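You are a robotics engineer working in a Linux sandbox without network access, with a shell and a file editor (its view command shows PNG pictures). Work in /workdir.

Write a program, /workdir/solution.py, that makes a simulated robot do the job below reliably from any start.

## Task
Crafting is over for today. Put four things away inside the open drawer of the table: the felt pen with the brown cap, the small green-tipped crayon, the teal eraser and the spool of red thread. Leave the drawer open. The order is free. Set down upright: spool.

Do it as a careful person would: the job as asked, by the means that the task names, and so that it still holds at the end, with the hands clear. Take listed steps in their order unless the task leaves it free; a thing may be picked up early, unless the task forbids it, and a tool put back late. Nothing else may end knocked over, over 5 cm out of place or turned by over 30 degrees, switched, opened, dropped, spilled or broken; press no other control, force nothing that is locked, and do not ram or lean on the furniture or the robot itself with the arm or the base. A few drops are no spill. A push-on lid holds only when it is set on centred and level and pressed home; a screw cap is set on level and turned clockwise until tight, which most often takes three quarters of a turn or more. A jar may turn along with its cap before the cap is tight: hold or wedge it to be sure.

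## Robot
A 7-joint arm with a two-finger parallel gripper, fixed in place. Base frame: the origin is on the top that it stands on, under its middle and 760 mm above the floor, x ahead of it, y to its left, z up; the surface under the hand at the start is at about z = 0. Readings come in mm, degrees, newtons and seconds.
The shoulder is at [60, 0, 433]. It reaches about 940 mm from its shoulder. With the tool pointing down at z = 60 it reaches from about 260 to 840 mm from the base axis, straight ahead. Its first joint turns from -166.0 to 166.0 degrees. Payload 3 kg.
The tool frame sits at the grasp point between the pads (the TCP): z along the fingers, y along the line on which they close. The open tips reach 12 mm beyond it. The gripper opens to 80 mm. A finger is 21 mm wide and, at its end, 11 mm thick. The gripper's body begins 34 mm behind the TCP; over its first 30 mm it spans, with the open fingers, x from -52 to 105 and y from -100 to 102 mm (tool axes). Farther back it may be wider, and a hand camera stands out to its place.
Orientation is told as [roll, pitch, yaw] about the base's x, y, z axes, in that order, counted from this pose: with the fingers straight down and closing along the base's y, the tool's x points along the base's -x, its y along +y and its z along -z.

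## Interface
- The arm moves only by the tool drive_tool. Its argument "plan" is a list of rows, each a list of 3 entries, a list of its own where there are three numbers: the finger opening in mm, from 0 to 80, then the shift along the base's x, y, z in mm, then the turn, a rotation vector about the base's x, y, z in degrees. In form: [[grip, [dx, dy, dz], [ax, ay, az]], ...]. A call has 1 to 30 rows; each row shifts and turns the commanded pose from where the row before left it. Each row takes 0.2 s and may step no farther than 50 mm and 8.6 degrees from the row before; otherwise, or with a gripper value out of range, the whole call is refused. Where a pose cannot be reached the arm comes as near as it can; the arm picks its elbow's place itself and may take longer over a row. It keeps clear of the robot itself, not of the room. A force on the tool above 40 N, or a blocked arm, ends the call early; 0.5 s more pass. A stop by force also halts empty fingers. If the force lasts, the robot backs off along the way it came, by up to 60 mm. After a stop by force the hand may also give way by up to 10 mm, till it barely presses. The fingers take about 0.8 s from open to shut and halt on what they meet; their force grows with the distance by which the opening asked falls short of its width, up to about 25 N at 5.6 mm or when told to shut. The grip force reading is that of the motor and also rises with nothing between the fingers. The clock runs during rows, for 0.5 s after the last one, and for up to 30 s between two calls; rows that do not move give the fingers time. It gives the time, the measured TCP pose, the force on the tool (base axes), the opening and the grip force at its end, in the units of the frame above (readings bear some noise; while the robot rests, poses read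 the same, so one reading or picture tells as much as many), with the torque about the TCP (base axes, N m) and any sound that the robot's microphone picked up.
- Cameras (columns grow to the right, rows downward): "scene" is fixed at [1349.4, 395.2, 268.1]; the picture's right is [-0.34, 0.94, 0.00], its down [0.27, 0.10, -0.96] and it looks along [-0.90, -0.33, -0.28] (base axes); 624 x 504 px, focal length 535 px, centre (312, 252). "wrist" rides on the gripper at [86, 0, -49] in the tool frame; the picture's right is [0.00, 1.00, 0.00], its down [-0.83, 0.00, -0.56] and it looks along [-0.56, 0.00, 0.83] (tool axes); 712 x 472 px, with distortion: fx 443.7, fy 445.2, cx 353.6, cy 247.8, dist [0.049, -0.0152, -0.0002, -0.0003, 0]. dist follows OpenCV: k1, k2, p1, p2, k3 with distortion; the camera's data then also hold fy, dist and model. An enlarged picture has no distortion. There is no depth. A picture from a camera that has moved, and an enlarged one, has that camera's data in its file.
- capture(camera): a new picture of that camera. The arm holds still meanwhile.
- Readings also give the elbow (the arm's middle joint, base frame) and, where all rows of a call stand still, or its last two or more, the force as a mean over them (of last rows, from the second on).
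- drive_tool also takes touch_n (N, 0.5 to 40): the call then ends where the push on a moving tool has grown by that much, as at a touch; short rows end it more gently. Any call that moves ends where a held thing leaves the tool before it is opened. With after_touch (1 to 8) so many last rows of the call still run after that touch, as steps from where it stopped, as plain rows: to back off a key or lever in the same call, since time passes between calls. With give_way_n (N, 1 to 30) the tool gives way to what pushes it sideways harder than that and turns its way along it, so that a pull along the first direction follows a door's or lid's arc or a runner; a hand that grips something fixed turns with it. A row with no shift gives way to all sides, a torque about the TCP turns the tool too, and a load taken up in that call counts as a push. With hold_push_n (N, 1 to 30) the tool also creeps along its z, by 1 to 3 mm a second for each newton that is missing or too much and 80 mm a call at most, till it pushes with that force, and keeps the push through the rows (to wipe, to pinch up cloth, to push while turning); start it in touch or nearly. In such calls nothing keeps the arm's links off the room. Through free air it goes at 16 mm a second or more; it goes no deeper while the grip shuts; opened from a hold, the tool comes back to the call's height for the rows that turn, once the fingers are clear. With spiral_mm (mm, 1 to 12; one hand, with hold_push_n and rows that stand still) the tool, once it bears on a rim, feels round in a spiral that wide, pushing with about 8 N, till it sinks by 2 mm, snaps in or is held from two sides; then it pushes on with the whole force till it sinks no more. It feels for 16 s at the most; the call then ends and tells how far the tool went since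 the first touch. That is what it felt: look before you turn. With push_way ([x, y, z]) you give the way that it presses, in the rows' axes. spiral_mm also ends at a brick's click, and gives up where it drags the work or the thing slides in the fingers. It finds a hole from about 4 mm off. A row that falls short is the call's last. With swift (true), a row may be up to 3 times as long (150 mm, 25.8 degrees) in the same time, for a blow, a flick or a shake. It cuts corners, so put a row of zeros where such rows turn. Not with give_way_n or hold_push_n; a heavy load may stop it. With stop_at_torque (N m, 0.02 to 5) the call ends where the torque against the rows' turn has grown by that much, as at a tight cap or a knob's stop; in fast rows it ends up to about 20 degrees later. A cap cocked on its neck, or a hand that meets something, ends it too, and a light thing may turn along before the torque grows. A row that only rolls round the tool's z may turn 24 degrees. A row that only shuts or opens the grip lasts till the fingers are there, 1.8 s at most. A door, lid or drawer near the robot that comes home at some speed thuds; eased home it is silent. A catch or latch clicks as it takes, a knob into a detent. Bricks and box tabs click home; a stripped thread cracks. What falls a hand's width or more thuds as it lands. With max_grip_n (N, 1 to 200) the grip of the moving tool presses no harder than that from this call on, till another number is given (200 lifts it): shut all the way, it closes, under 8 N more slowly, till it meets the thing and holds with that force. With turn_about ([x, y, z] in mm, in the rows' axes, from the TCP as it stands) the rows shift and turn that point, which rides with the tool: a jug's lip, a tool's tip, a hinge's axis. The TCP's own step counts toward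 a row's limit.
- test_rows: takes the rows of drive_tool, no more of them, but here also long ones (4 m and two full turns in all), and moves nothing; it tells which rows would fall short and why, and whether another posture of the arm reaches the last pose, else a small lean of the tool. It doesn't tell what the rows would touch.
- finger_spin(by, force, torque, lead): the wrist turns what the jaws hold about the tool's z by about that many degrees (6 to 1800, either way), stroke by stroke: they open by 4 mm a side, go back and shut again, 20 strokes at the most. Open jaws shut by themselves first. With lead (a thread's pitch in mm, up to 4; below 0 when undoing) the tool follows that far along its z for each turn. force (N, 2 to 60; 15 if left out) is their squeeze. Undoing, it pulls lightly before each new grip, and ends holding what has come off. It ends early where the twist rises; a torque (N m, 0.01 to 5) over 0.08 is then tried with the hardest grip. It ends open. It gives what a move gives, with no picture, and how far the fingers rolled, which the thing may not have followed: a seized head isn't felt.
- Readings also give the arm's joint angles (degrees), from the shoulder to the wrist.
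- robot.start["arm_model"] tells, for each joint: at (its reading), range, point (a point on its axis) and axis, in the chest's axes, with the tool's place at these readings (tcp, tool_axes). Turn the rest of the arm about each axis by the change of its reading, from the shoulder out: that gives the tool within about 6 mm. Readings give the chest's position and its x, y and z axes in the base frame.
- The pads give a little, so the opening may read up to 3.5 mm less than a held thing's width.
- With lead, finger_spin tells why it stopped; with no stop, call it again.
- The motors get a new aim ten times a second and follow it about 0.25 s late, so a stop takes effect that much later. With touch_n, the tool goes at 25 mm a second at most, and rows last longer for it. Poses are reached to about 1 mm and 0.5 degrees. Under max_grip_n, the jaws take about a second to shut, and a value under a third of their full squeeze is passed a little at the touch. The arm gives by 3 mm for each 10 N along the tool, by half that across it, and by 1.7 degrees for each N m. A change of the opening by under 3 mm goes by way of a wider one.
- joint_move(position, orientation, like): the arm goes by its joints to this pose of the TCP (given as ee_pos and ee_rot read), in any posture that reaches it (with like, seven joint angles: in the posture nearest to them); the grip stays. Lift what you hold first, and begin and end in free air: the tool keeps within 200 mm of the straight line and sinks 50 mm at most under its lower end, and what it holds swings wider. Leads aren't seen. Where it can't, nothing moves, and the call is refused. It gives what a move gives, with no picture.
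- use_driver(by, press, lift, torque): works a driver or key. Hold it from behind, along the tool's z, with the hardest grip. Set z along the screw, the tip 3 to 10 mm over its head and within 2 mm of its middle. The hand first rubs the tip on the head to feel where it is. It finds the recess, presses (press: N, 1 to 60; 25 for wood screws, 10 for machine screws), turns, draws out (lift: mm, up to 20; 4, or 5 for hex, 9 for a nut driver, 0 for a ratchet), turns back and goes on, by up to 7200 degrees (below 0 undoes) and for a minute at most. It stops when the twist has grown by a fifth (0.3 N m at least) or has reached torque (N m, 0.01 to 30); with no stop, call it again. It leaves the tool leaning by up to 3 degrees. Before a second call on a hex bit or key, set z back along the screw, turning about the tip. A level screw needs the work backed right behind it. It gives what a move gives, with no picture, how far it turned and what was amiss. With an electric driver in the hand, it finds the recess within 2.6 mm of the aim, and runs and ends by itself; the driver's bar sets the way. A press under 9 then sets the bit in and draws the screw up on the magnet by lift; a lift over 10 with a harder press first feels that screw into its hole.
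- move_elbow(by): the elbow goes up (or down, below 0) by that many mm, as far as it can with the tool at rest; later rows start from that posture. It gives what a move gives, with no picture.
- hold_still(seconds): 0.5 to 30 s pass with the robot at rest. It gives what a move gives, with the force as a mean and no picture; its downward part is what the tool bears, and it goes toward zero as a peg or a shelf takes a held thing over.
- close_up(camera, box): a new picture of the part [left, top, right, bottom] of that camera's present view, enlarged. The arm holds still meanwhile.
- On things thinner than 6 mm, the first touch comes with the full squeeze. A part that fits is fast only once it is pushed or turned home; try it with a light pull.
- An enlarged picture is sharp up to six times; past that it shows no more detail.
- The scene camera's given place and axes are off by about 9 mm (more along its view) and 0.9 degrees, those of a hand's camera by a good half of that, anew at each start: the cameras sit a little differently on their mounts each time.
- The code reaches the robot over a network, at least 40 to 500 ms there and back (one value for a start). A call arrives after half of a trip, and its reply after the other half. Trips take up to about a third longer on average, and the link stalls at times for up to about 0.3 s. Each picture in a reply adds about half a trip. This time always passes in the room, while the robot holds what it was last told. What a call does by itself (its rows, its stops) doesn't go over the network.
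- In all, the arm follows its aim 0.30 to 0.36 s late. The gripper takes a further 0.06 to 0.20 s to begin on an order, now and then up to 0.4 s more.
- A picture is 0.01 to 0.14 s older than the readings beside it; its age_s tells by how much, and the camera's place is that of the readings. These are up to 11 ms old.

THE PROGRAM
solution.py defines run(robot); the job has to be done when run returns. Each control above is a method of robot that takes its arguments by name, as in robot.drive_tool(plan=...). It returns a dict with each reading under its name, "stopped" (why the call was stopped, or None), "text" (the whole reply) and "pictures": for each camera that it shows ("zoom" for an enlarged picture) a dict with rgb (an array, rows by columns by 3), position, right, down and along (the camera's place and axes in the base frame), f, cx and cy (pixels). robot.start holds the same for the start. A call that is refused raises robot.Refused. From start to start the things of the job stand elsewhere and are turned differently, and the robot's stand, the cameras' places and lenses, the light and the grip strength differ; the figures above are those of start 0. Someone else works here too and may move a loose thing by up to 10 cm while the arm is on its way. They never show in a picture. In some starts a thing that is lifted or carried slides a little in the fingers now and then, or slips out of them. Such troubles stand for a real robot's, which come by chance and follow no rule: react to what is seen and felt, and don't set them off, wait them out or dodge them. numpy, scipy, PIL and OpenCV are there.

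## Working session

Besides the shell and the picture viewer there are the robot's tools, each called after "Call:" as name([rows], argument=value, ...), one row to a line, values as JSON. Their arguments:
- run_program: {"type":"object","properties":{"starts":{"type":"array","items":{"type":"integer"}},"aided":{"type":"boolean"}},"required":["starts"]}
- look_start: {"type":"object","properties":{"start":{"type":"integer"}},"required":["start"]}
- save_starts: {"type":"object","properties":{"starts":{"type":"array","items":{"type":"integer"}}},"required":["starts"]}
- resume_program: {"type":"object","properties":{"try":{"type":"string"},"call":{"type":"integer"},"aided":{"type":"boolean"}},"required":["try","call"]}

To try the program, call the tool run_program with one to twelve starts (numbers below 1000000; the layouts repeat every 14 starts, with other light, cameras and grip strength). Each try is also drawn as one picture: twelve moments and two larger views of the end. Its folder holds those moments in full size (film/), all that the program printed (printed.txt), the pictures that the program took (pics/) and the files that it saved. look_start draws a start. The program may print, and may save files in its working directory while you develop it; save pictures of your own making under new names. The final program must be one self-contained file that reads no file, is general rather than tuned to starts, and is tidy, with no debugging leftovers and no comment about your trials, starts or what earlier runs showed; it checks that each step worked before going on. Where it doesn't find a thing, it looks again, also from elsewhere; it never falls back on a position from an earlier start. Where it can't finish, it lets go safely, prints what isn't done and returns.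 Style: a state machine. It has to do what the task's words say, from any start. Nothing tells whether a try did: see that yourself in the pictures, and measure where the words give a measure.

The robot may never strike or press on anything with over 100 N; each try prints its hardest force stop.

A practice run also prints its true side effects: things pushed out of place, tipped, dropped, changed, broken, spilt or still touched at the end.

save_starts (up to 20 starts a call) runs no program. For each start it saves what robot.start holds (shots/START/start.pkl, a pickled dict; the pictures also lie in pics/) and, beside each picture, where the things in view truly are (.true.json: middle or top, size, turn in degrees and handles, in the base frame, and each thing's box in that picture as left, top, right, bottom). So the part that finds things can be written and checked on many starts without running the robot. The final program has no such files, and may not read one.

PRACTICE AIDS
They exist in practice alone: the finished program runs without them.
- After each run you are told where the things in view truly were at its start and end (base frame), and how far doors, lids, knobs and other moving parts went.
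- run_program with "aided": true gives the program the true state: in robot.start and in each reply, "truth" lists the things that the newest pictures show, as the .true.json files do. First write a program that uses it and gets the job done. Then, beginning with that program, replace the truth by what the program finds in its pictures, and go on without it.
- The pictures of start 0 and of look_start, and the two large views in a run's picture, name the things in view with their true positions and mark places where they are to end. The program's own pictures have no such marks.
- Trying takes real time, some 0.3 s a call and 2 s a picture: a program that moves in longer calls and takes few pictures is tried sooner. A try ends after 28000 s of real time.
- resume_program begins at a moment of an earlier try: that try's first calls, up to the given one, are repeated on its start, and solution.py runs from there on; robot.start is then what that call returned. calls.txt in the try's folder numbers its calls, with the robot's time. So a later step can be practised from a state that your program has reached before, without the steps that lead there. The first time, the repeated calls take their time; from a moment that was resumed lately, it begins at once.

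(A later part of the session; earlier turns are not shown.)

View /workdir/viz/all0.png

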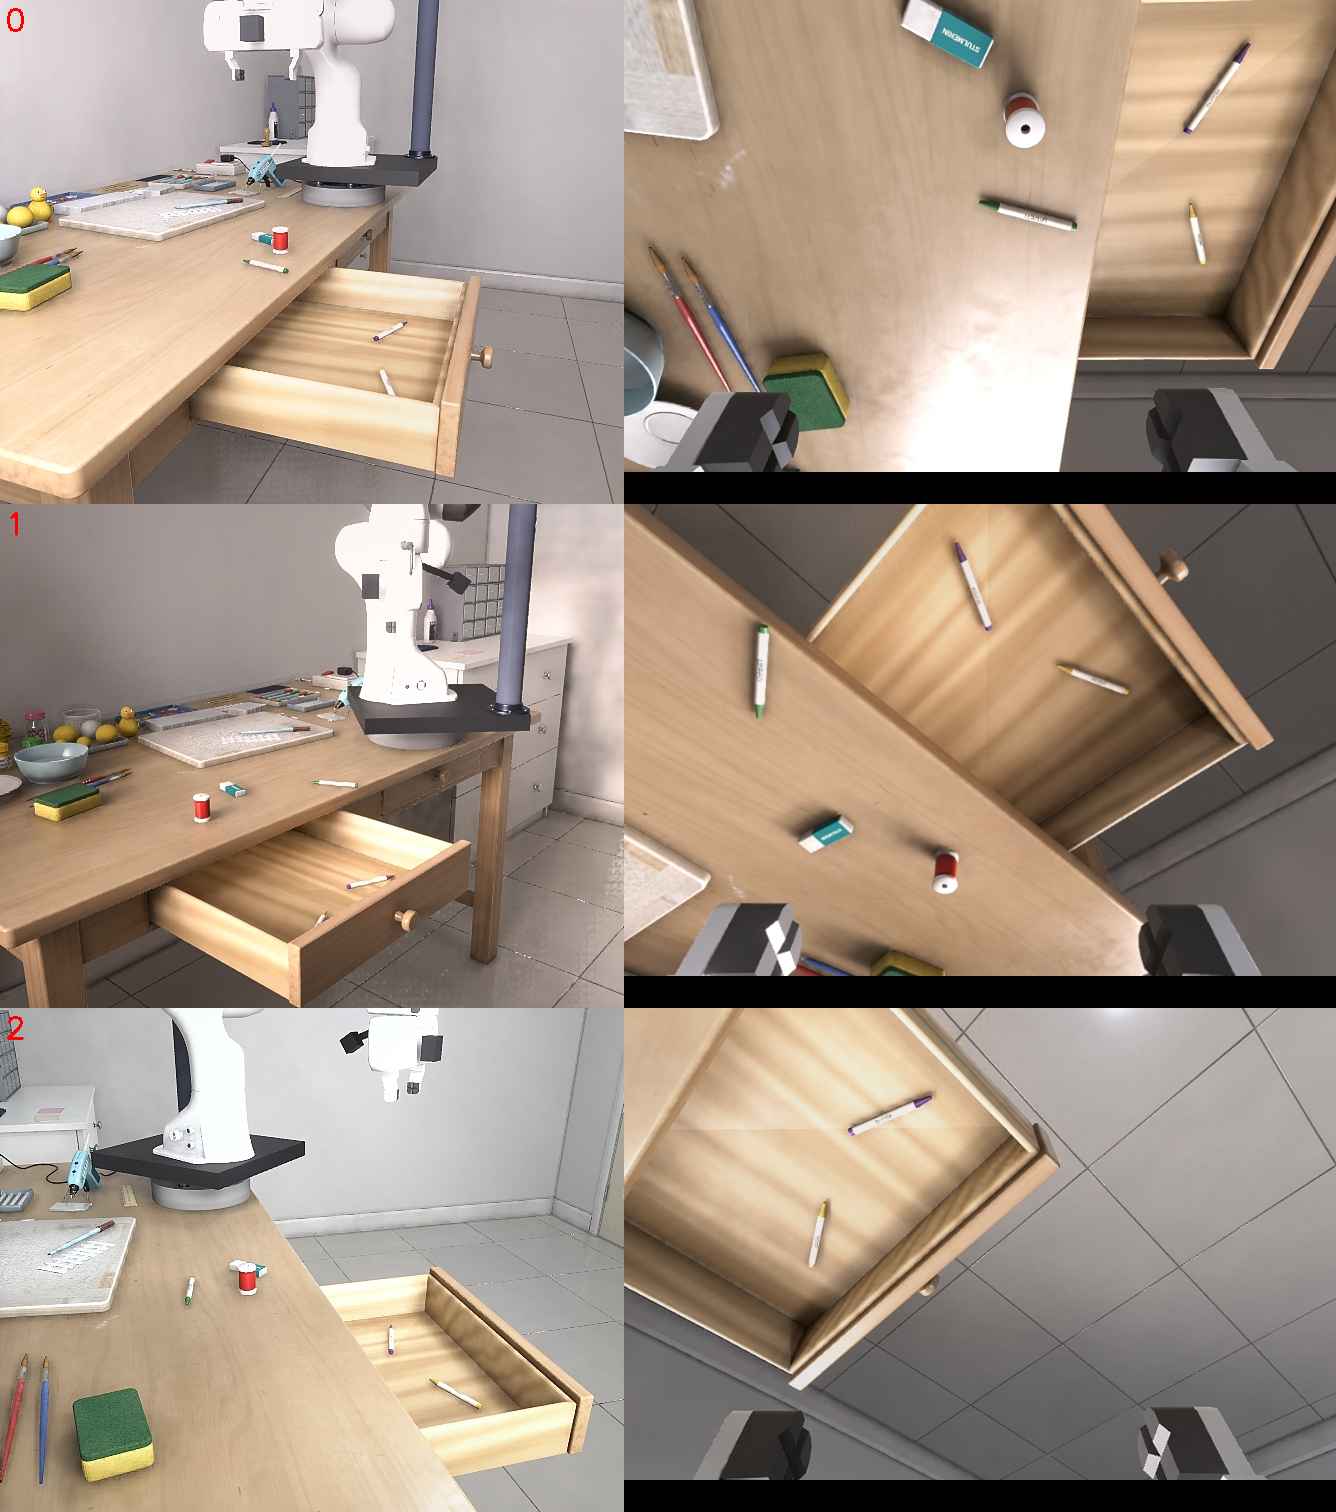

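View /workdir/viz/all1.png

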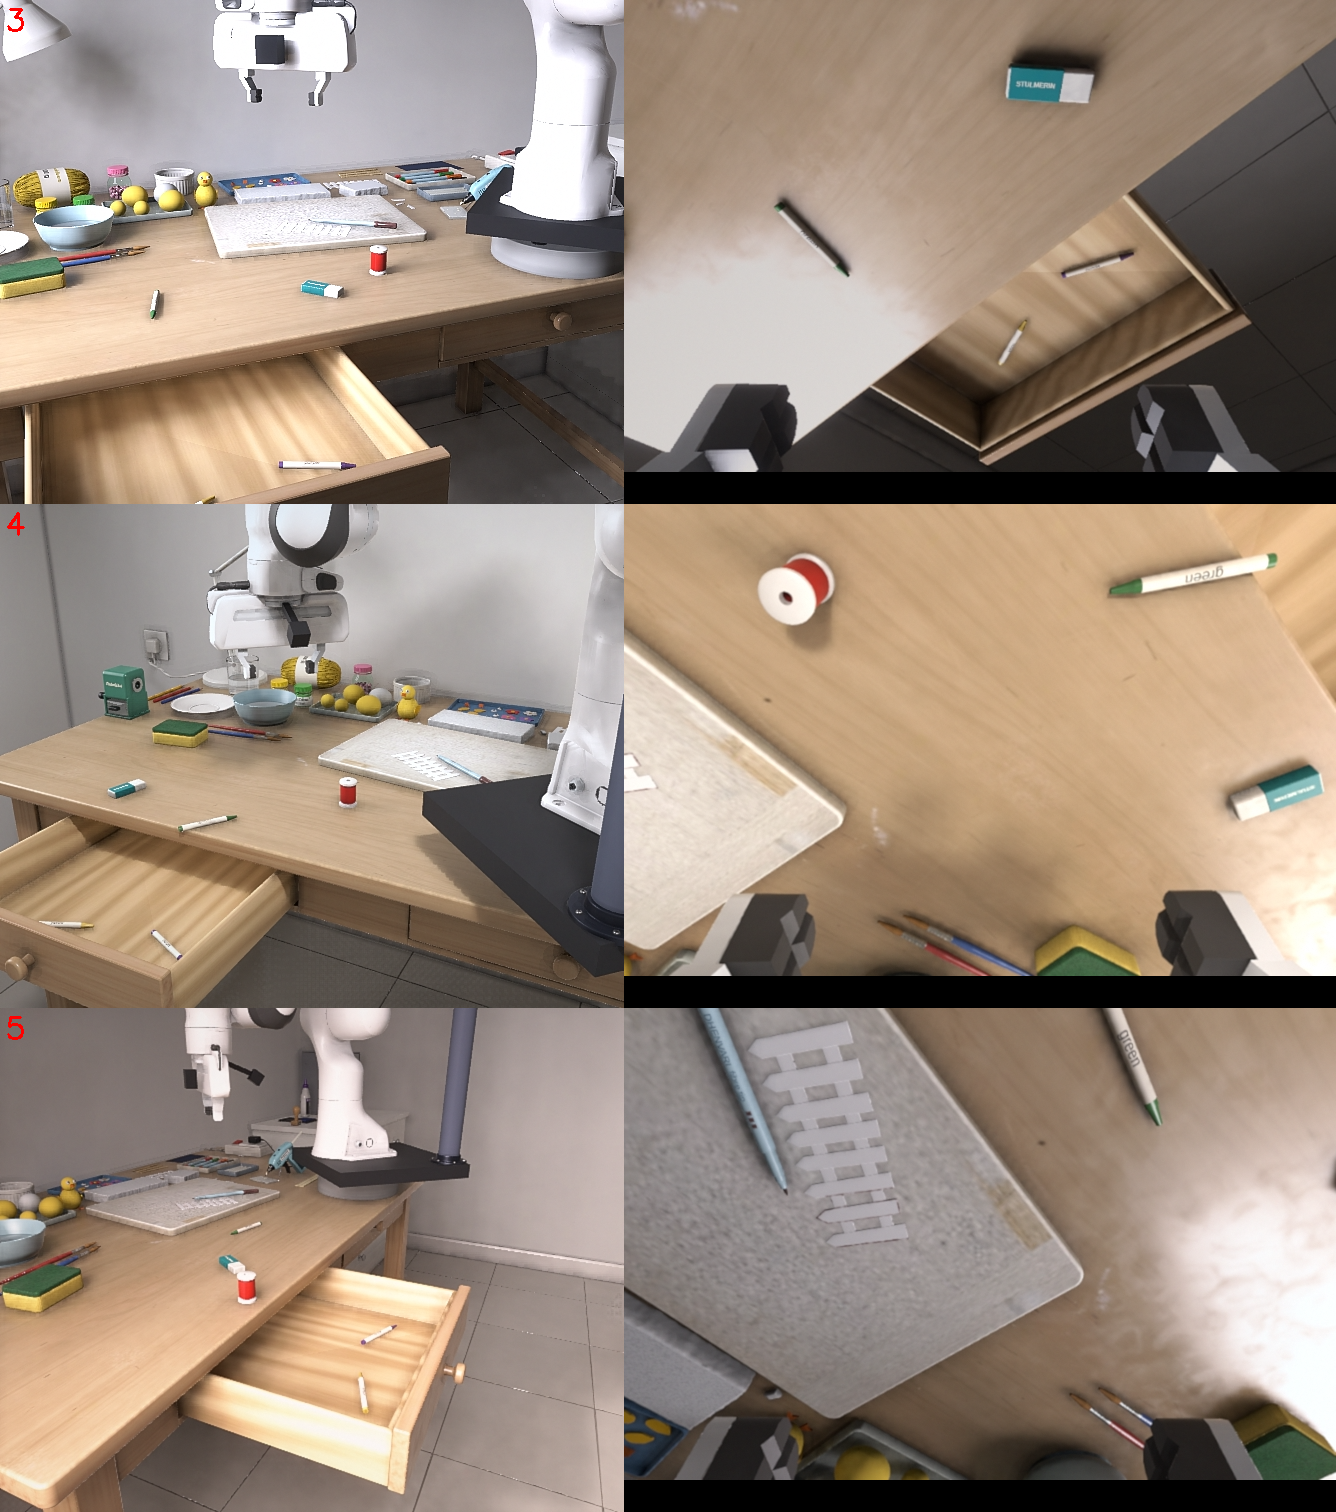

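View /workdir/viz/all2.png

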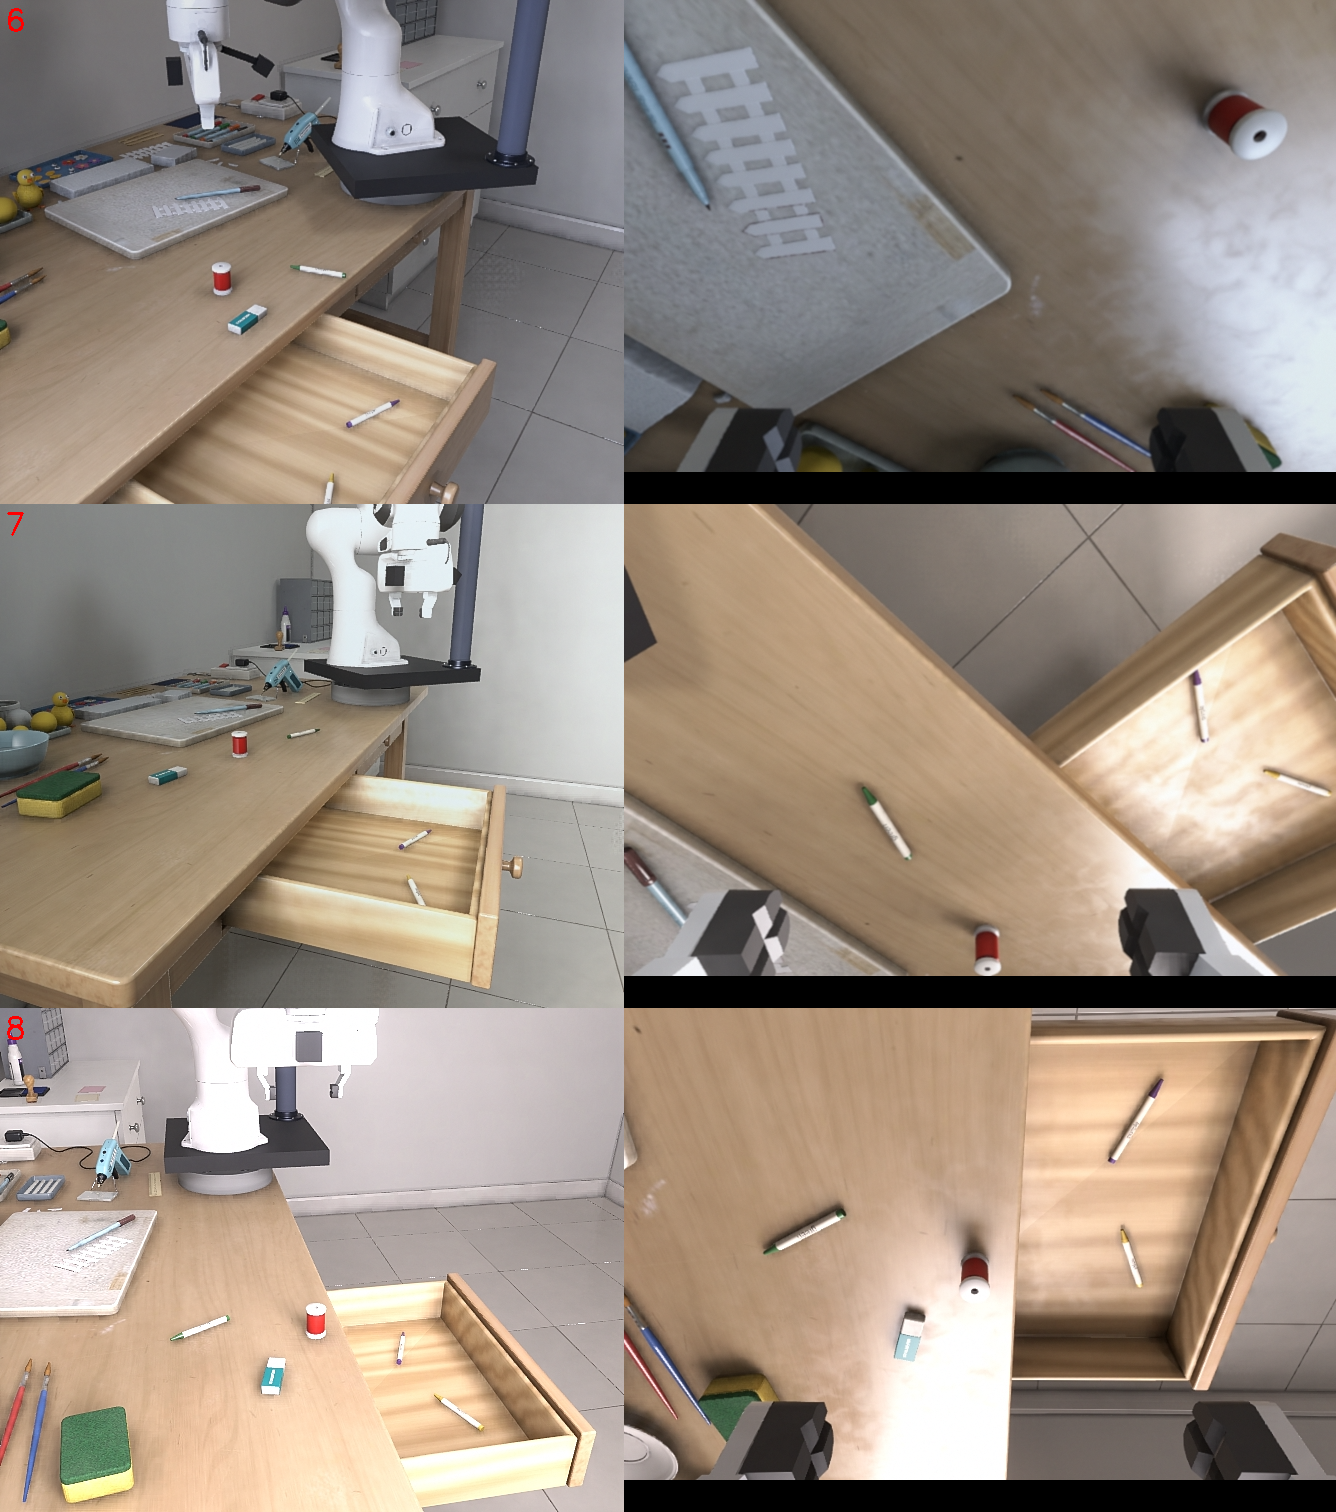

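View /workdir/viz/all3.png

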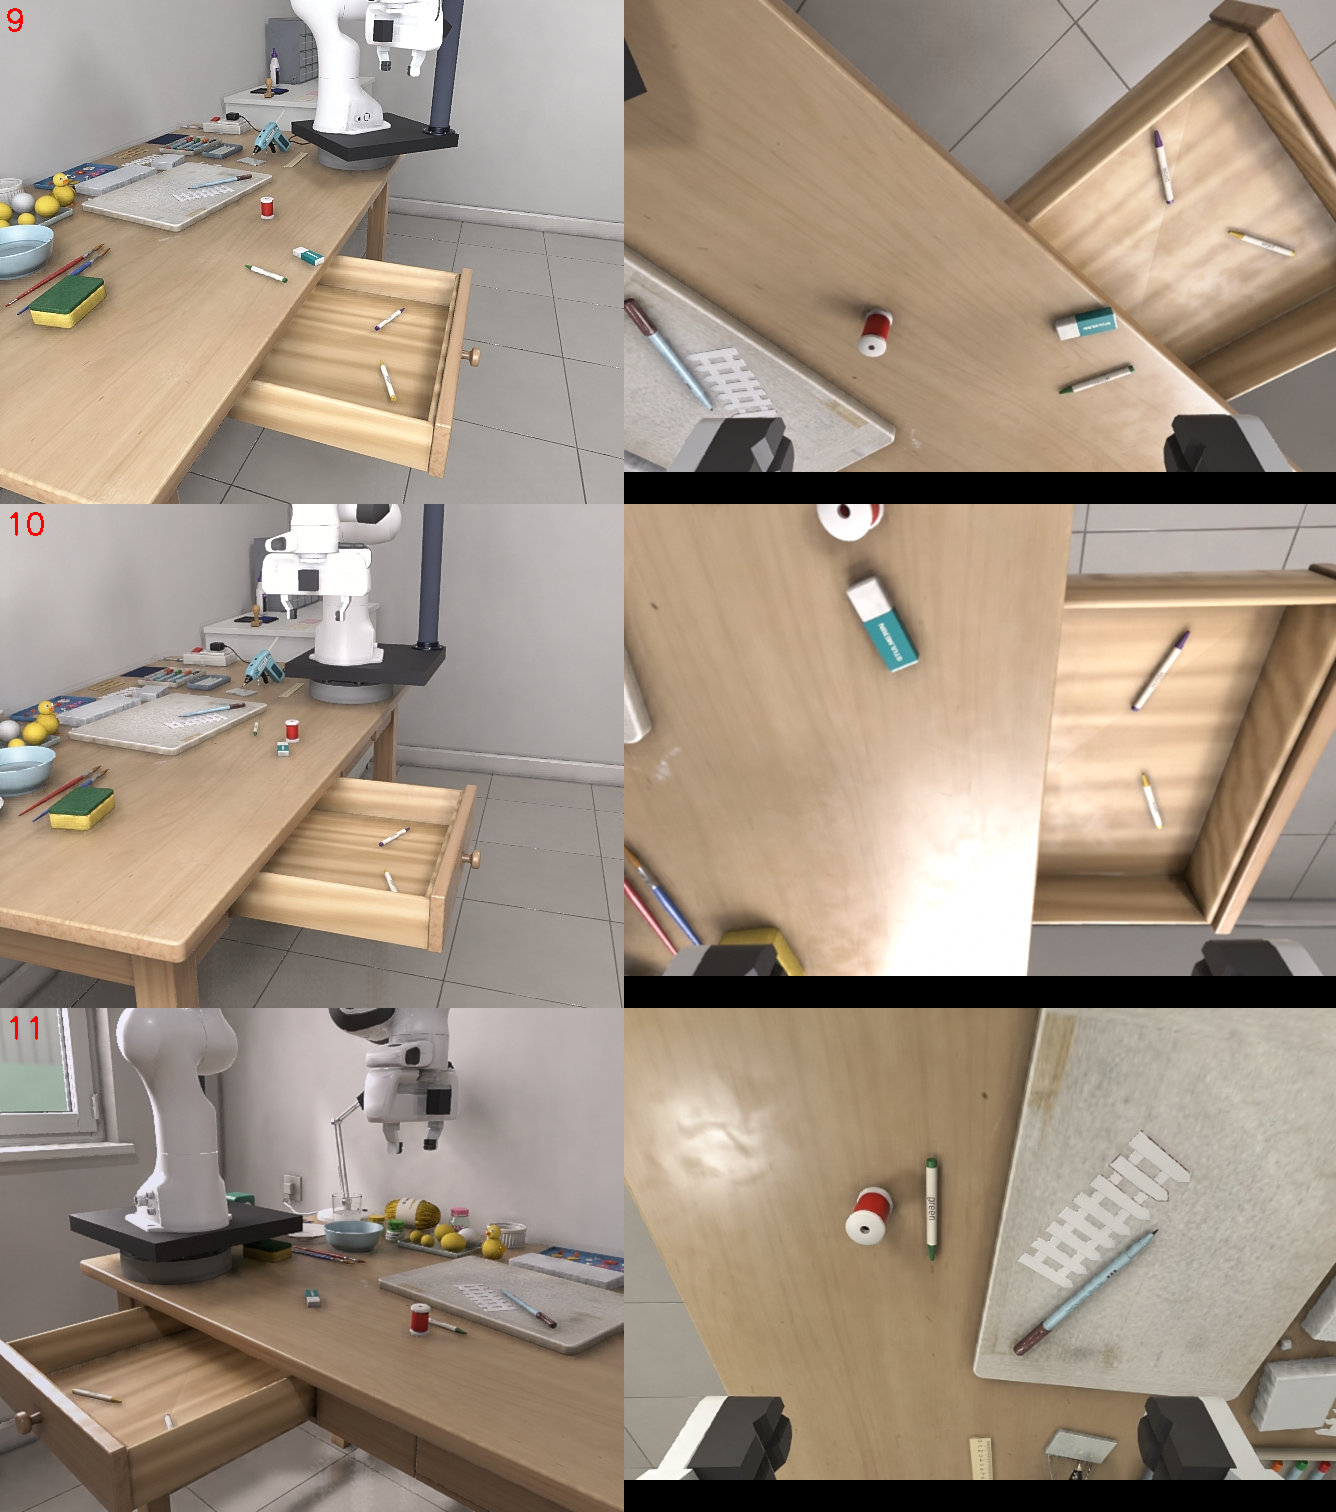

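View /workdir/viz/all4.png

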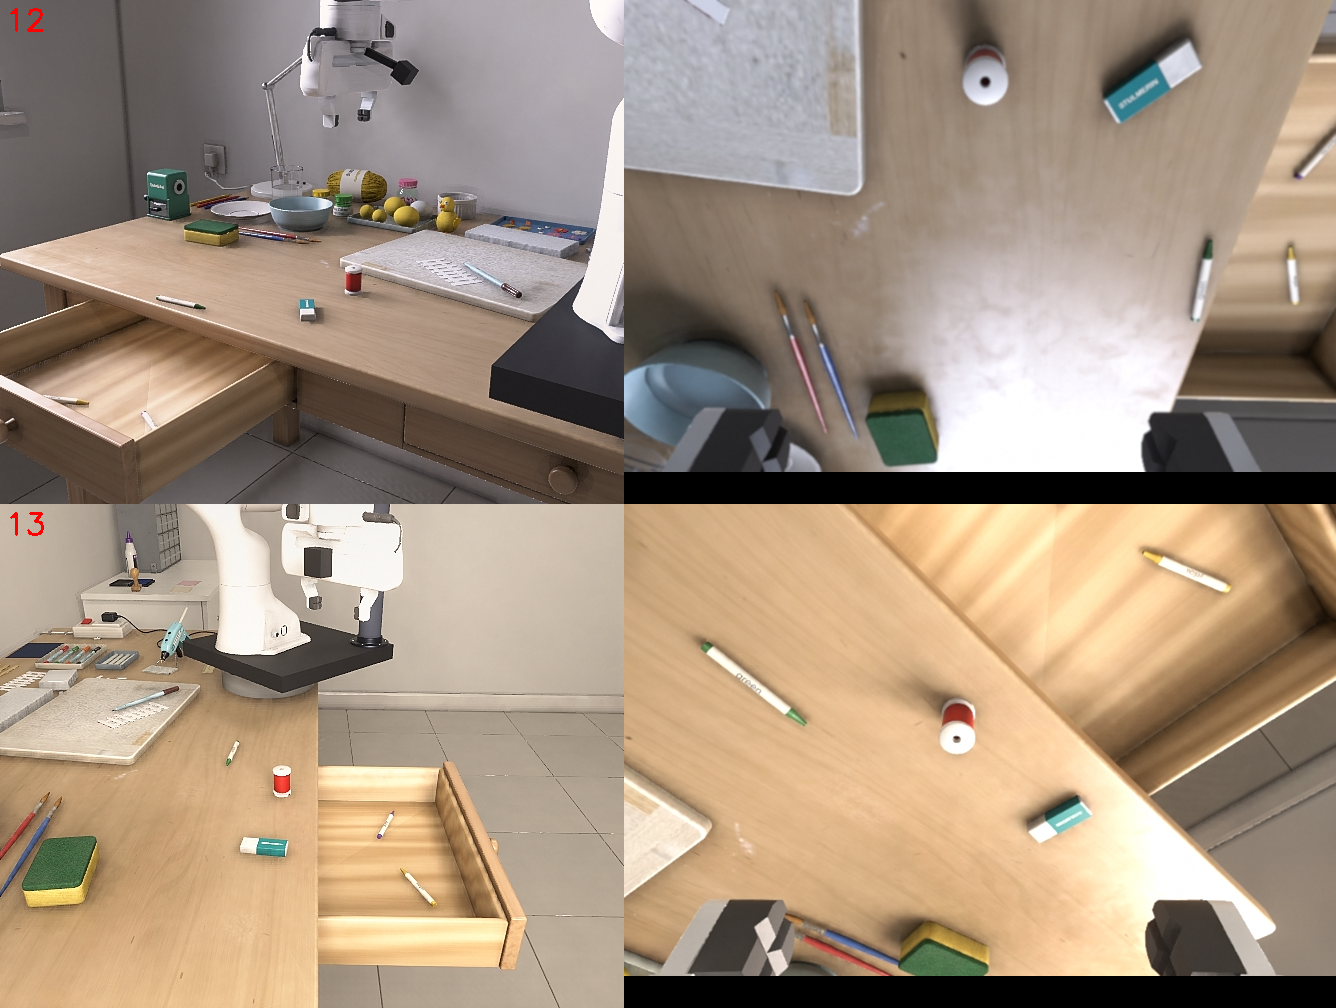

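```bash
cd /workdir; cat > solution.py <<'E'
import numpy as np, pickle, time, os, sys
from scipy.spatial.transform import Rotation as Rot
R0=np.diag([-1.,1,-1])
def rot_of(r): return Rot.from_euler('xyz',r['ee_rot'],degrees=True).as_matrix()@R0
def frame(yaw,pitch=0): return Rot.from_euler('xyz',[0,pitch,yaw],degrees=True).as_matrix()@R0
class A:
    def __init__(s,robot):
        s.robot=robot; s.last=robot.start; s.p=np.array(s.last['ee_pos'],float); s.R=rot_of(s.last); s.log=[]
    def go(s,p,R,grip=80,**k):
        d=np.array(p)-s.p; rv=Rot.from_matrix(R@s.R.T).as_rotvec(degrees=True)
        n=int(max(np.linalg.norm(d)/45,np.linalg.norm(rv)/8,0))+1
        rows=[[grip,list(d/n),list(rv/n)]]*n
        for i in range(0,n,30):
            t=time.time(); s.last=s.robot.drive_tool(plan=rows[i:i+30],**k)
            print('drive',round(time.time()-t,2),list(s.last.get('pictures',{})),s.last['ee_pos'],s.last['ee_rot'],s.last['joint angles'],s.last['stopped'],np.round(p,1))
        s.p=np.array(p,float); s.R=R
    def cap(s,c='wrist'):
        t=time.time(); r=s.robot.capture(camera=c); print('cap',round(time.time()-t,2)); s.log.append(r); return r
def run(robot):
    print(os.getcwd(),sys.version,[m for m in dir(robot) if not m.startswith('_')])
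    a=A(robot)
    az0=np.degrees(np.arctan2(a.p[1],a.p[0]-60))
    def at(az,r,z): return [60+r*np.cos(np.radians(az)),r*np.sin(np.radians(az)),z]
    a.go(at(az0,400,420),frame(az0,15))
    print(a.last['text']); print(a.last.keys())
    r=a.cap(); print(r['text']); print(r.keys())
    for az in (-35,-70,-35,0,35,70):
        a.go(at(az0+az,400,420),frame(az0+az,15)); a.cap()
    r=a.cap('scene')
    r=robot.close_up(camera='scene',box=[200,60,460,270]); print(r['text']); a.log.append(r)
    r=robot.test_rows(plan=[[80,[0,0,-100],[0,0,0]],[80,[600,0,0],[0,0,0]]]); print(r)
    pickle.dump(a.log,open('log.pkl','wb'))
E
```

```text
(no output)
```

Call:
run_program(starts=[0], aided=true)

```text
start 0: the program ran to its end; ended at 17 s after 17 calls; force stops 0; side effects: none; picture: runs/003_start0/film.png
truly, at the start (base frame, mm): felt pen middle [287.0, -252.0, 21.0], turned -127.0 degrees; table left drawer top [650.0, 200.0, -113.0], turned 180.0 degrees; crayon middle [613.0, 51.0, 4.0], turned -107.0 degrees; eraser middle [464.0, -14.0, 6.0], turned -117.0 degrees; thread spool middle [521.0, 40.0, 22.0], turned 30.0 degrees; card fence middle [349.0, -250.0, 16.0], turned 144.0 degrees; pen cap middle [224.0, -204.0, 22.0], turned -127.0 degrees
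truly, at the end (base frame, mm): felt pen middle [287.0, -252.0, 21.0], turned -127.0 degrees; table left drawer top [650.0, 200.0, -113.0], turned 180.0 degrees; crayon middle [613.0, 51.0, 4.0], turned -107.0 degrees; eraser middle [464.0, -14.0, 6.0], turned -117.0 degrees; thread spool middle [521.0, 40.0, 22.0], turned 30.0 degrees
0.5]
contact_force: [0.1, -1.4, -0.6]
ft_torque: [0.0, -0.03, 0.02]
gripper_width: 80.3
grasp_force: 0.1
joint angles: [4.4, -16.0, -3.7, 135.2, -1.0, 75.3, 0.9]
elbow: [51.4, -5.2, 755.2]
joints allow a turn about the tool's z of: [120.0, -270.0]
chest position: [0.0, 0.1, 433.0]
chest axes: [[1.0, 0.0, 0.0], [0.0, 1.0, 0.0], [0.0, 0.0, 1.0]]
dict_keys(['stopped', 'text', 'clock', 'ee_pos', 'ee_rot', 'contact_force', 'ft_torque', 'gripper_width', 'grasp_force', 'joint angles', 'elbow', "joints allow a turn about the tool's z of", 'chest position', 'chest axes', 'truth', 'pictures'])
cap 1.89
taken
dict_keys(['stopped', 'text', 'taken', 'truth', 'pictures'])
drive 1.79 [] [390.2, -226.1, 418.6] [0.1, 15.0, -34.3] [-13.2, -16.6, -19.9, 135.2, -5.0, 75.6, 4.6] None [ 389.7 -226.5  420. ]
cap 2.0
drive 1.81 [] [201.1, -375.7, 419.9] [0.2, 15.1, -69.4] [-31.3, -19.2, -35.6, 134.6, -9.7, 76.6, 9.0] None [ 200.1 -374.6  420. ]
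cap 2.02
drive 1.64 [] [389.6, -225.1, 419.8] [-0.2, 15.0, -34.6] [-14.1, -16.9, -19.0, 135.3, -5.0, 75.8, 4.9] None [ 389.7 -226.5  420. ]
cap 1.61
drive 1.07 [] [459.0, 4.5, 421.3] [-0.3, 15.0, 0.5] [3.1, -16.0, -2.1, 135.2, -0.8, 75.8, 0.8] None [460.    3.6 420. ]
cap 1.6
drive 1.05 [] [385.4, 232.8, 420.8] [0.0, 15.0, 35.5] [20.2, -16.4, 14.3, 135.1, 3.6, 75.8, -3.3] None [385.6 232.3 420. ]
cap 1.45
drive 1.84 [] [195.8, 375.7, 420.3] [0.0, 15.1, 70.6] [37.7, -18.5, 30.4, 135.1, 8.1, 76.3, -8.1] None [193.5 377.1 420. ]
cap 1.6
cap 1.13
2.40 times; it has an f, cx and cy of its own
{'stopped': None, 'text': 'would fall short: row 2 (row 2: the arm is stretched; short by 79.0 mm and 0.0 degrees; no clear posture reaches the last pose from here)', 'would fall short': 'row 2 (row 2: the arm is stretched; short by 79.0 mm and 0.0 degrees; no clear posture reaches the last pose from here)', 'truth': [{'name': 'felt pen', 'centre': [287.0, -252.0, 21.0], 'size': [9.0, 9.0, 143.0], 'yaw': -127.0, 'tilt': 91, 'foot_top_z': [16.0, 26.0]}, {'name': 'table left drawer', 'top': [650.0, 200.0, -113.0], 'size': [380.0, 280.0], 'yaw': 180.0}, {'name': 'crayon', 'centre': [613.0, 51.0, 4.0], 'size': [92.0, 8.0, 8.0], 'yaw': -107.0, 'tilt': 0, 'foot_top_z': [0.0, 8.0]}, {'name': 'eraser', 'centre': [464.0, -14.0, 6.0], 'size': [62.0, 22.0, 12.0], 'yaw': -117.0, 'tilt': 0, 'foot_top_z': [0.0, 12.0]}, {'name': 'thread spool', 'centre': [521.0, 40.0, 22.0], 'size': [28.0, 28.0, 43.0], 'yaw': 30.0, 'tilt': 0, 'foot_top_z': [0.0, 43.0]}], 'pictures': {}}
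```

```bash
cd /workdir; ls -R runs/003_start0 | head -60; head -20 runs/003_start0/printed.txt; cat runs/003_start0/calls.txt | cut -c1-200
```

```text
runs/003_start0:
calls.txt
film
film.png
log.pkl
pics
printed.txt
solution.py

runs/003_start0/film:
00_0s.png
01_0s.png
02_6s.png
03_6s.png
04_6s.png
05_12s.png
06_12s.png
07_17s.png
08_17s.png
09_17s.png
10_17s.png
11_17s.png

runs/003_start0/pics:
000_scene.json
000_scene.png
000_wrist.json
000_wrist.png
002_wrist.json
002_wrist.png
004_wrist.json
004_wrist.png
007_wrist.json
007_wrist.png
009_wrist.json
009_wrist.png
011_wrist.json
011_wrist.png
014_wrist.json
014_wrist.png
016_wrist.json
016_wrist.png
017_scene.json
017_scene.png
018_zoom.json
018_zoom.png
/workdir/runs/003_start0 3.13.15 (main, Aug  5 2026, 12:25:43) [GCC 15.3.0] ['Refused', 'start']
drive 1.58 [] [460.8, 3.6, 421.1] [-0.1, 14.6, 0.5] [4.4, -16.0, -3.7, 135.2, -1.0, 75.3, 0.9] None [460.    3.6 420. ]
clock: 1.4
ee_pos: [460.8, 3.6, 421.1]
ee_rot: [-0.1, 14.6, 0.5]
contact_force: [0.1, -1.4, -0.6]
ft_torque: [0.0, -0.03, 0.02]
gripper_width: 80.3
grasp_force: 0.1
joint angles: [4.4, -16.0, -3.7, 135.2, -1.0, 75.3, 0.9]
elbow: [51.4, -5.2, 755.2]
joints allow a turn about the tool's z of: [120.0, -270.0]
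chest position: [0.0, 0.1, 433.0]
chest axes: [[1.0, 0.0, 0.0], [0.0, 1.0, 0.0], [0.0, 0.0, 1.0]]
dict_keys(['stopped', 'text', 'clock', 'ee_pos', 'ee_rot', 'contact_force', 'ft_torque', 'gripper_width', 'grasp_force', 'joint angles', 'elbow', "joints allow a turn about the tool's z of", 'chest position', 'chest axes', 'truth', 'pictures'])
cap 1.89
taken
dict_keys(['stopped', 'text', 'taken', 'truth', 'pictures'])
drive 1.79 [] [390.2, -226.1, 418.6] [0.1, 15.0, -34.3] [-13.2, -16.6, -19.9, 135.2, -5.0, 75.6, 4.6] None [ 389.7 -226.5  420. ]
cap 2.0
1 1.4 s drive_tool
2 1.4 s capture
3 3.4 s drive_tool
4 3.5 s capture
5 6.4 s drive_tool
6 6.5 s capture
7 9.4 s drive_tool
8 9.4 s capture
9 11.4 s drive_tool
10 11.5 s capture
11 13.5 s drive_tool
12 13.5 s capture
13 16.4 s drive_tool
14 16.5 s capture
15 16.6 s capture
16 16.7 s close_up
17 16.8 s test_rows
```

View /workdir/runs/003_start0/film.png

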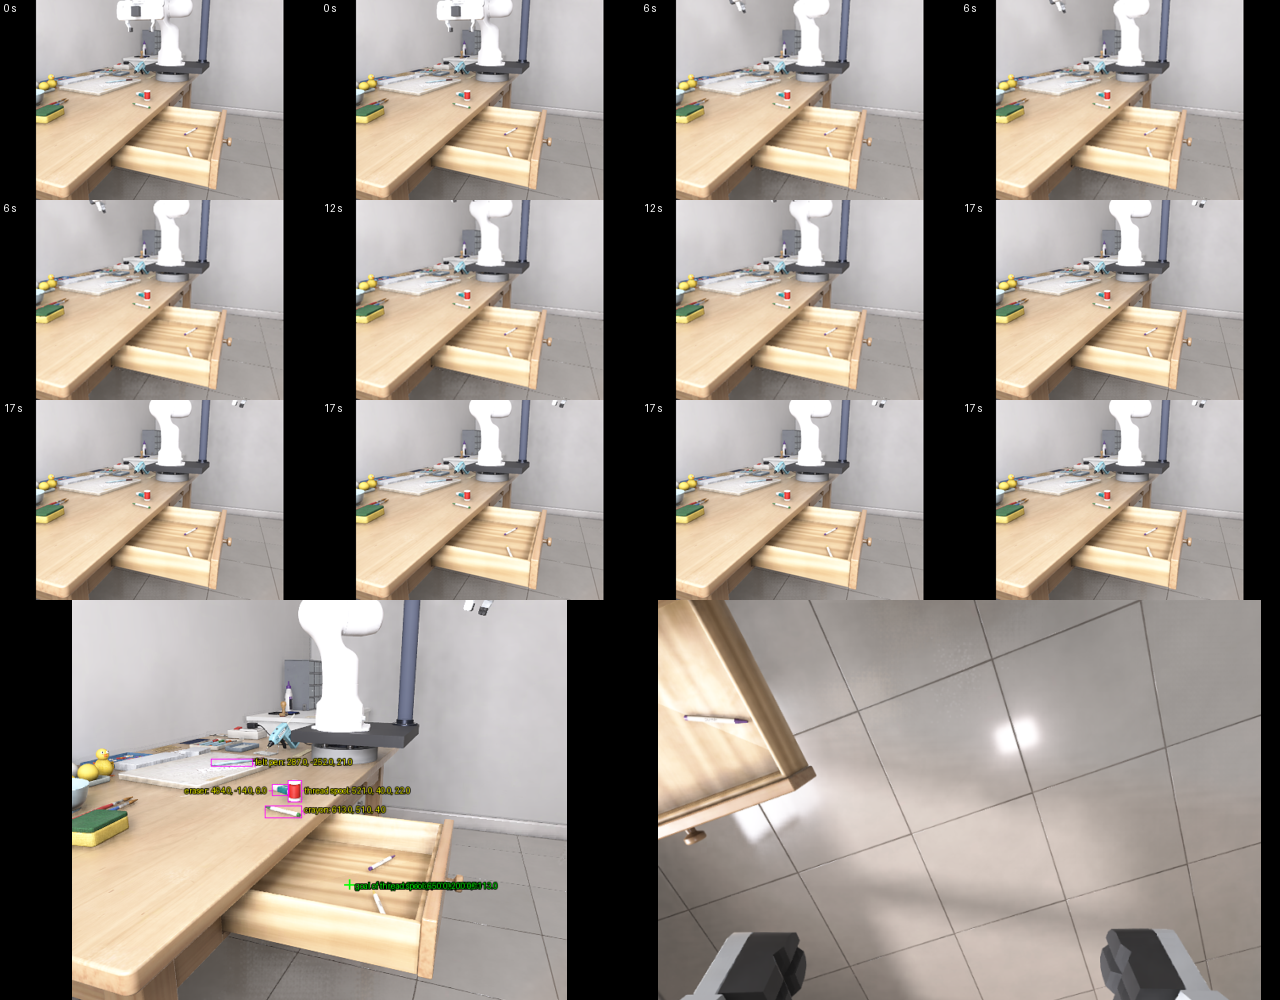

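```bash
cd /workdir; cat > mont.py <<'E'
import sys, cv2, numpy as np, os
def montage(ims,cols,scale=1.0,labels=None):
    h=max(i.shape[0] for i in ims); w=max(i.shape[1] for i in ims)
    rows=(len(ims)+cols-1)//cols
    out=np.zeros((rows*h,cols*w,3),np.uint8)
    for k,i in enumerate(ims):
        y,x=(k//cols)*h,(k%cols)*w
        out[y:y+i.shape[0],x:x+i.shape[1]]=i
    out=cv2.resize(out,None,fx=scale,fy=scale,interpolation=cv2.INTER_AREA)
    if labels:
        for k,l in enumerate(labels):
            cv2.putText(out,str(l),(int((k%cols)*w*scale)+3,int((k//cols)*h*scale)+14),0,0.45,(0,0,255),1,cv2.LINE_AA)
    return out
if __name__=='__main__':
    out,cols,scale=sys.argv[1],int(sys.argv[2]),float(sys.argv[3])
    fs=sys.argv[4:]
    cv2.imwrite(out,montage([cv2.imread(f) for f in fs],cols,scale,[os.path.basename(f)[:-4] for f in fs]))
E
P=runs/003_start0/pics; python3 mont.py viz/a.png 2 1 $P/002_wrist.png $P/004_wrist.png $P/007_wrist.png $P/014_wrist.png $P/018_zoom.png; cat $P/018_zoom.json
```

```text
{"position": [1349.4, 395.2, 268.1], "right": [-0.3412, 0.94, 0.0], "down": [0.2661, 0.0966, -0.9591], "along": [-0.9016, -0.3272, -0.283], "f": 1283.2, "cx": 268.8, "cy": 460.8, "age_s": 0.018}
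```

View /workdir/viz/a.png

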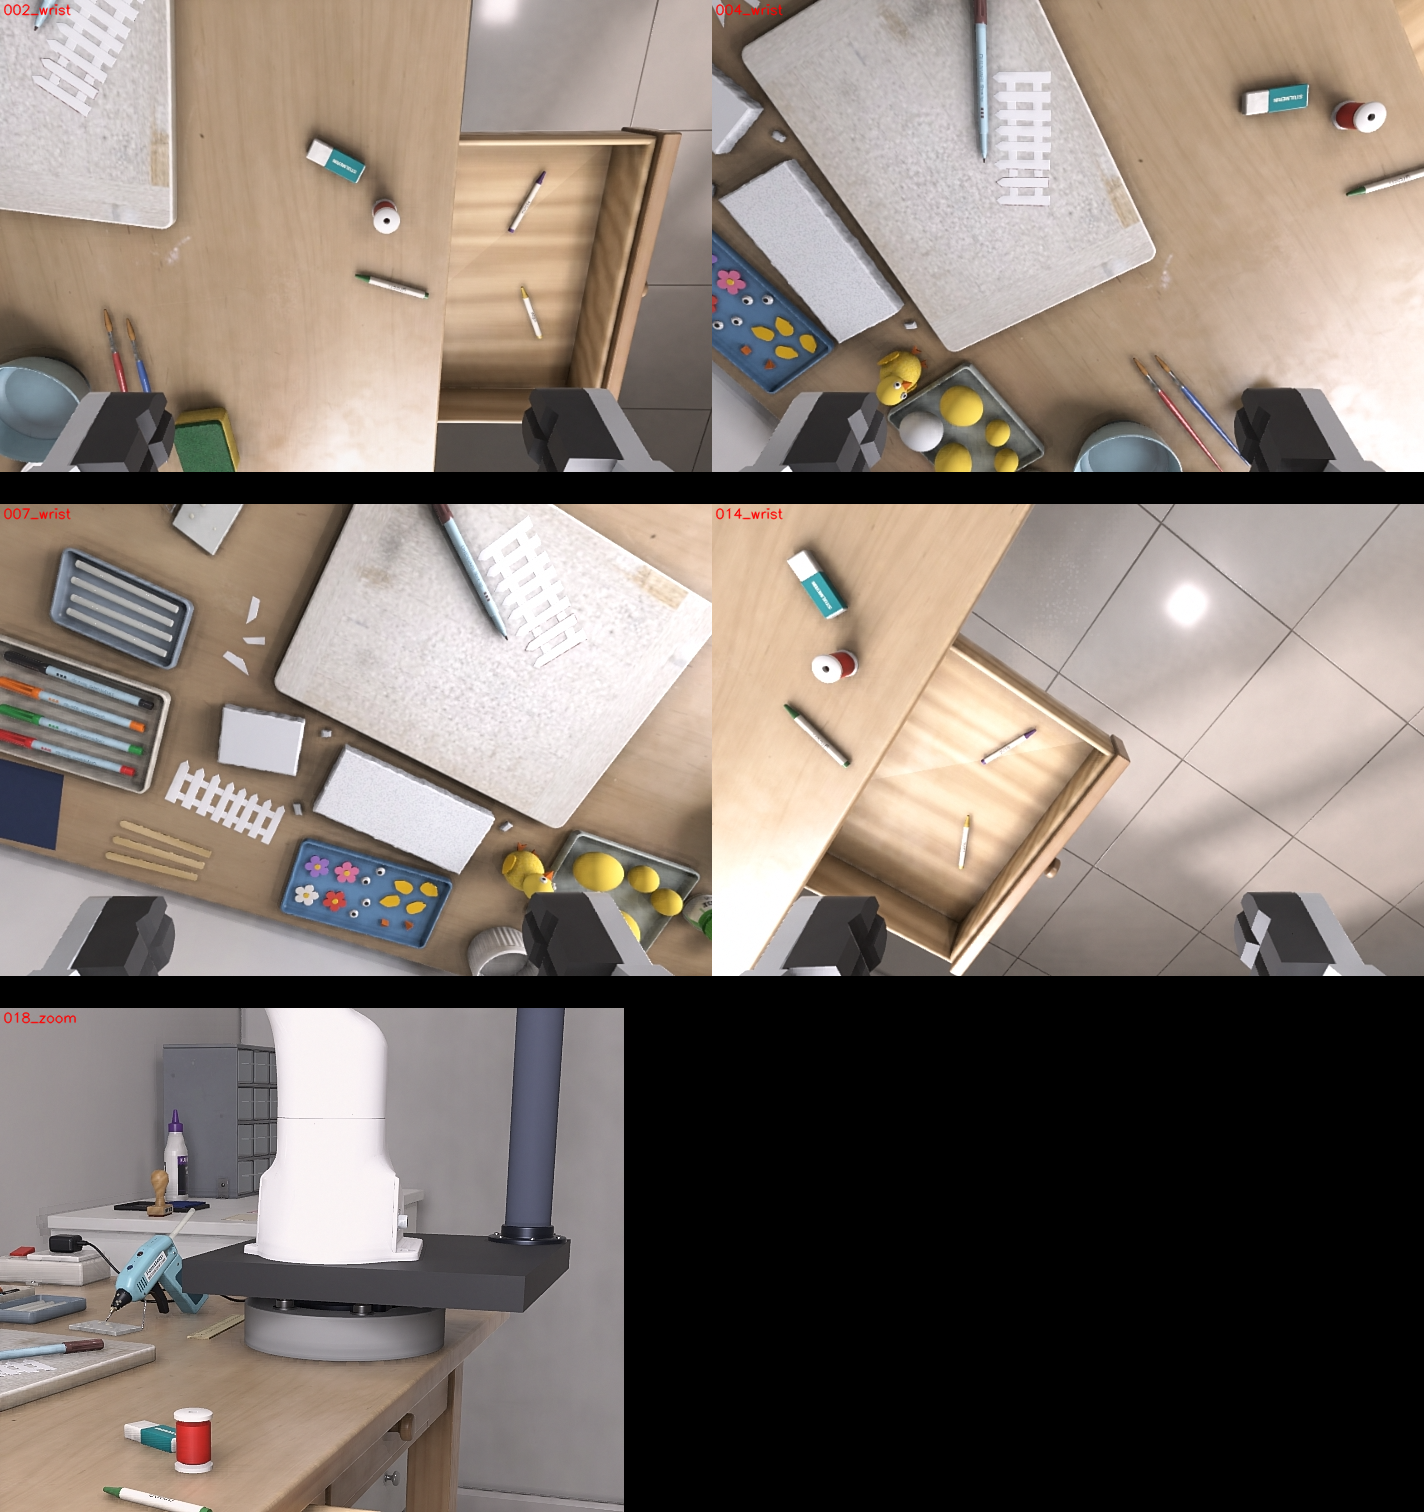

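```bash
cd /workdir; cat > geo.py <<'E'
import numpy as np, cv2, json, pickle
def load(f):
    c=json.load(open(f[:-4]+'.json')); c={k:(np.array(v,float) if isinstance(v,list) else v) for k,v in c.items()}
    c['rgb']=cv2.imread(f)[:,:,::-1].copy(); return c
def ray(c,u,v):
    K=np.array([[c['f'],0,c['cx']],[0,c.get('fy',c['f']),c['cy']],[0,0,1.]])
    x,y=cv2.undistortPoints(np.array([[[u,v]]],float),K,np.array(c.get('dist',np.zeros(5)),float))[0,0]
    return c['right']*x+c['down']*y+c['along']
def onz(c,u,v,z):
    d=ray(c,u,v); return c['position']+d*(z-c['position'][2])/d[2]
def tri(obs):
    A=np.zeros((3,3));b=np.zeros(3)
    for c,u,v in obs:
        d=ray(c,u,v); d/=np.linalg.norm(d); M=np.eye(3)-np.outer(d,d); A+=M; b+=M@c['position']
    return np.linalg.solve(A,b)
E
python3 - <<'E'
from geo import *
np.set_printoptions(precision=1,suppress=True)
z=load('runs/003_start0/pics/018_zoom.png')
for p in [(185,256),(524,279),(570,232)]: print(onz(z,*p,100))
S={s:load(f'shots/{s}/pics/000_scene.png') for s in range(14)}
print('8',[onz(S[8],*p,100) for p in [(163,142),(329,142),(312,111)]])
print('6',[onz(S[6],*p,100) for p in [(311,124),(355,180),(537,167)]])
print('4',[onz(S[4],*p,100) for p in [(423,289)]])
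print('11',[onz(S[11],*p,100) for p in [(70,209),(155,234),(303,209)]])
print('13',[onz(S[13],*p,100) for p in [(183,138),(283,176),(393,141)]])
E
python3 - <<'E'
import cv2
P='/workdir/runs/003_start0/pics/'
a=cv2.imread(P+'002_wrist.png')[110:440,420:712]; b=cv2.imread(P+'014_wrist.png')[120:472,130:440]
import numpy as np
o=np.zeros((352*3,602*3,3),np.uint8)
a=cv2.resize(a,None,fx=3,fy=3,interpolation=cv2.INTER_CUBIC); b=cv2.resize(b,None,fx=3,fy=3,interpolation=cv2.INTER_CUBIC)
o[:a.shape[0],:a.shape[1]]=a; o[:b.shape[0],876:]=b
cv2.imwrite('/workdir/viz/a.png',o)
E
```

```text
[ 156.8 -127.5  100. ]
[198.6 219.3 100. ]
[-195.4  209.4  100. ]
8 [array([ 120.2, -135.6,  100. ]), array([185.1, 204.1, 100. ]), array([-82.6, 219.2, 100. ])]
6 [array([ 151.5, -191.7,  100. ]), array([151.2, 172.4, 100. ]), array([-196.8,  178.5,  100. ])]
4 [array([113.8, 225.6, 100. ])]
11 [array([-276.3, -101. ,  100. ]), array([ 77.1, -91.7, 100. ]), array([ 92.8, 270.3, 100. ])]
13 [array([ 137.7, -160.2,  100. ]), array([152.4, 210.6, 100. ]), array([-195.2,  199.3,  100. ])]
```

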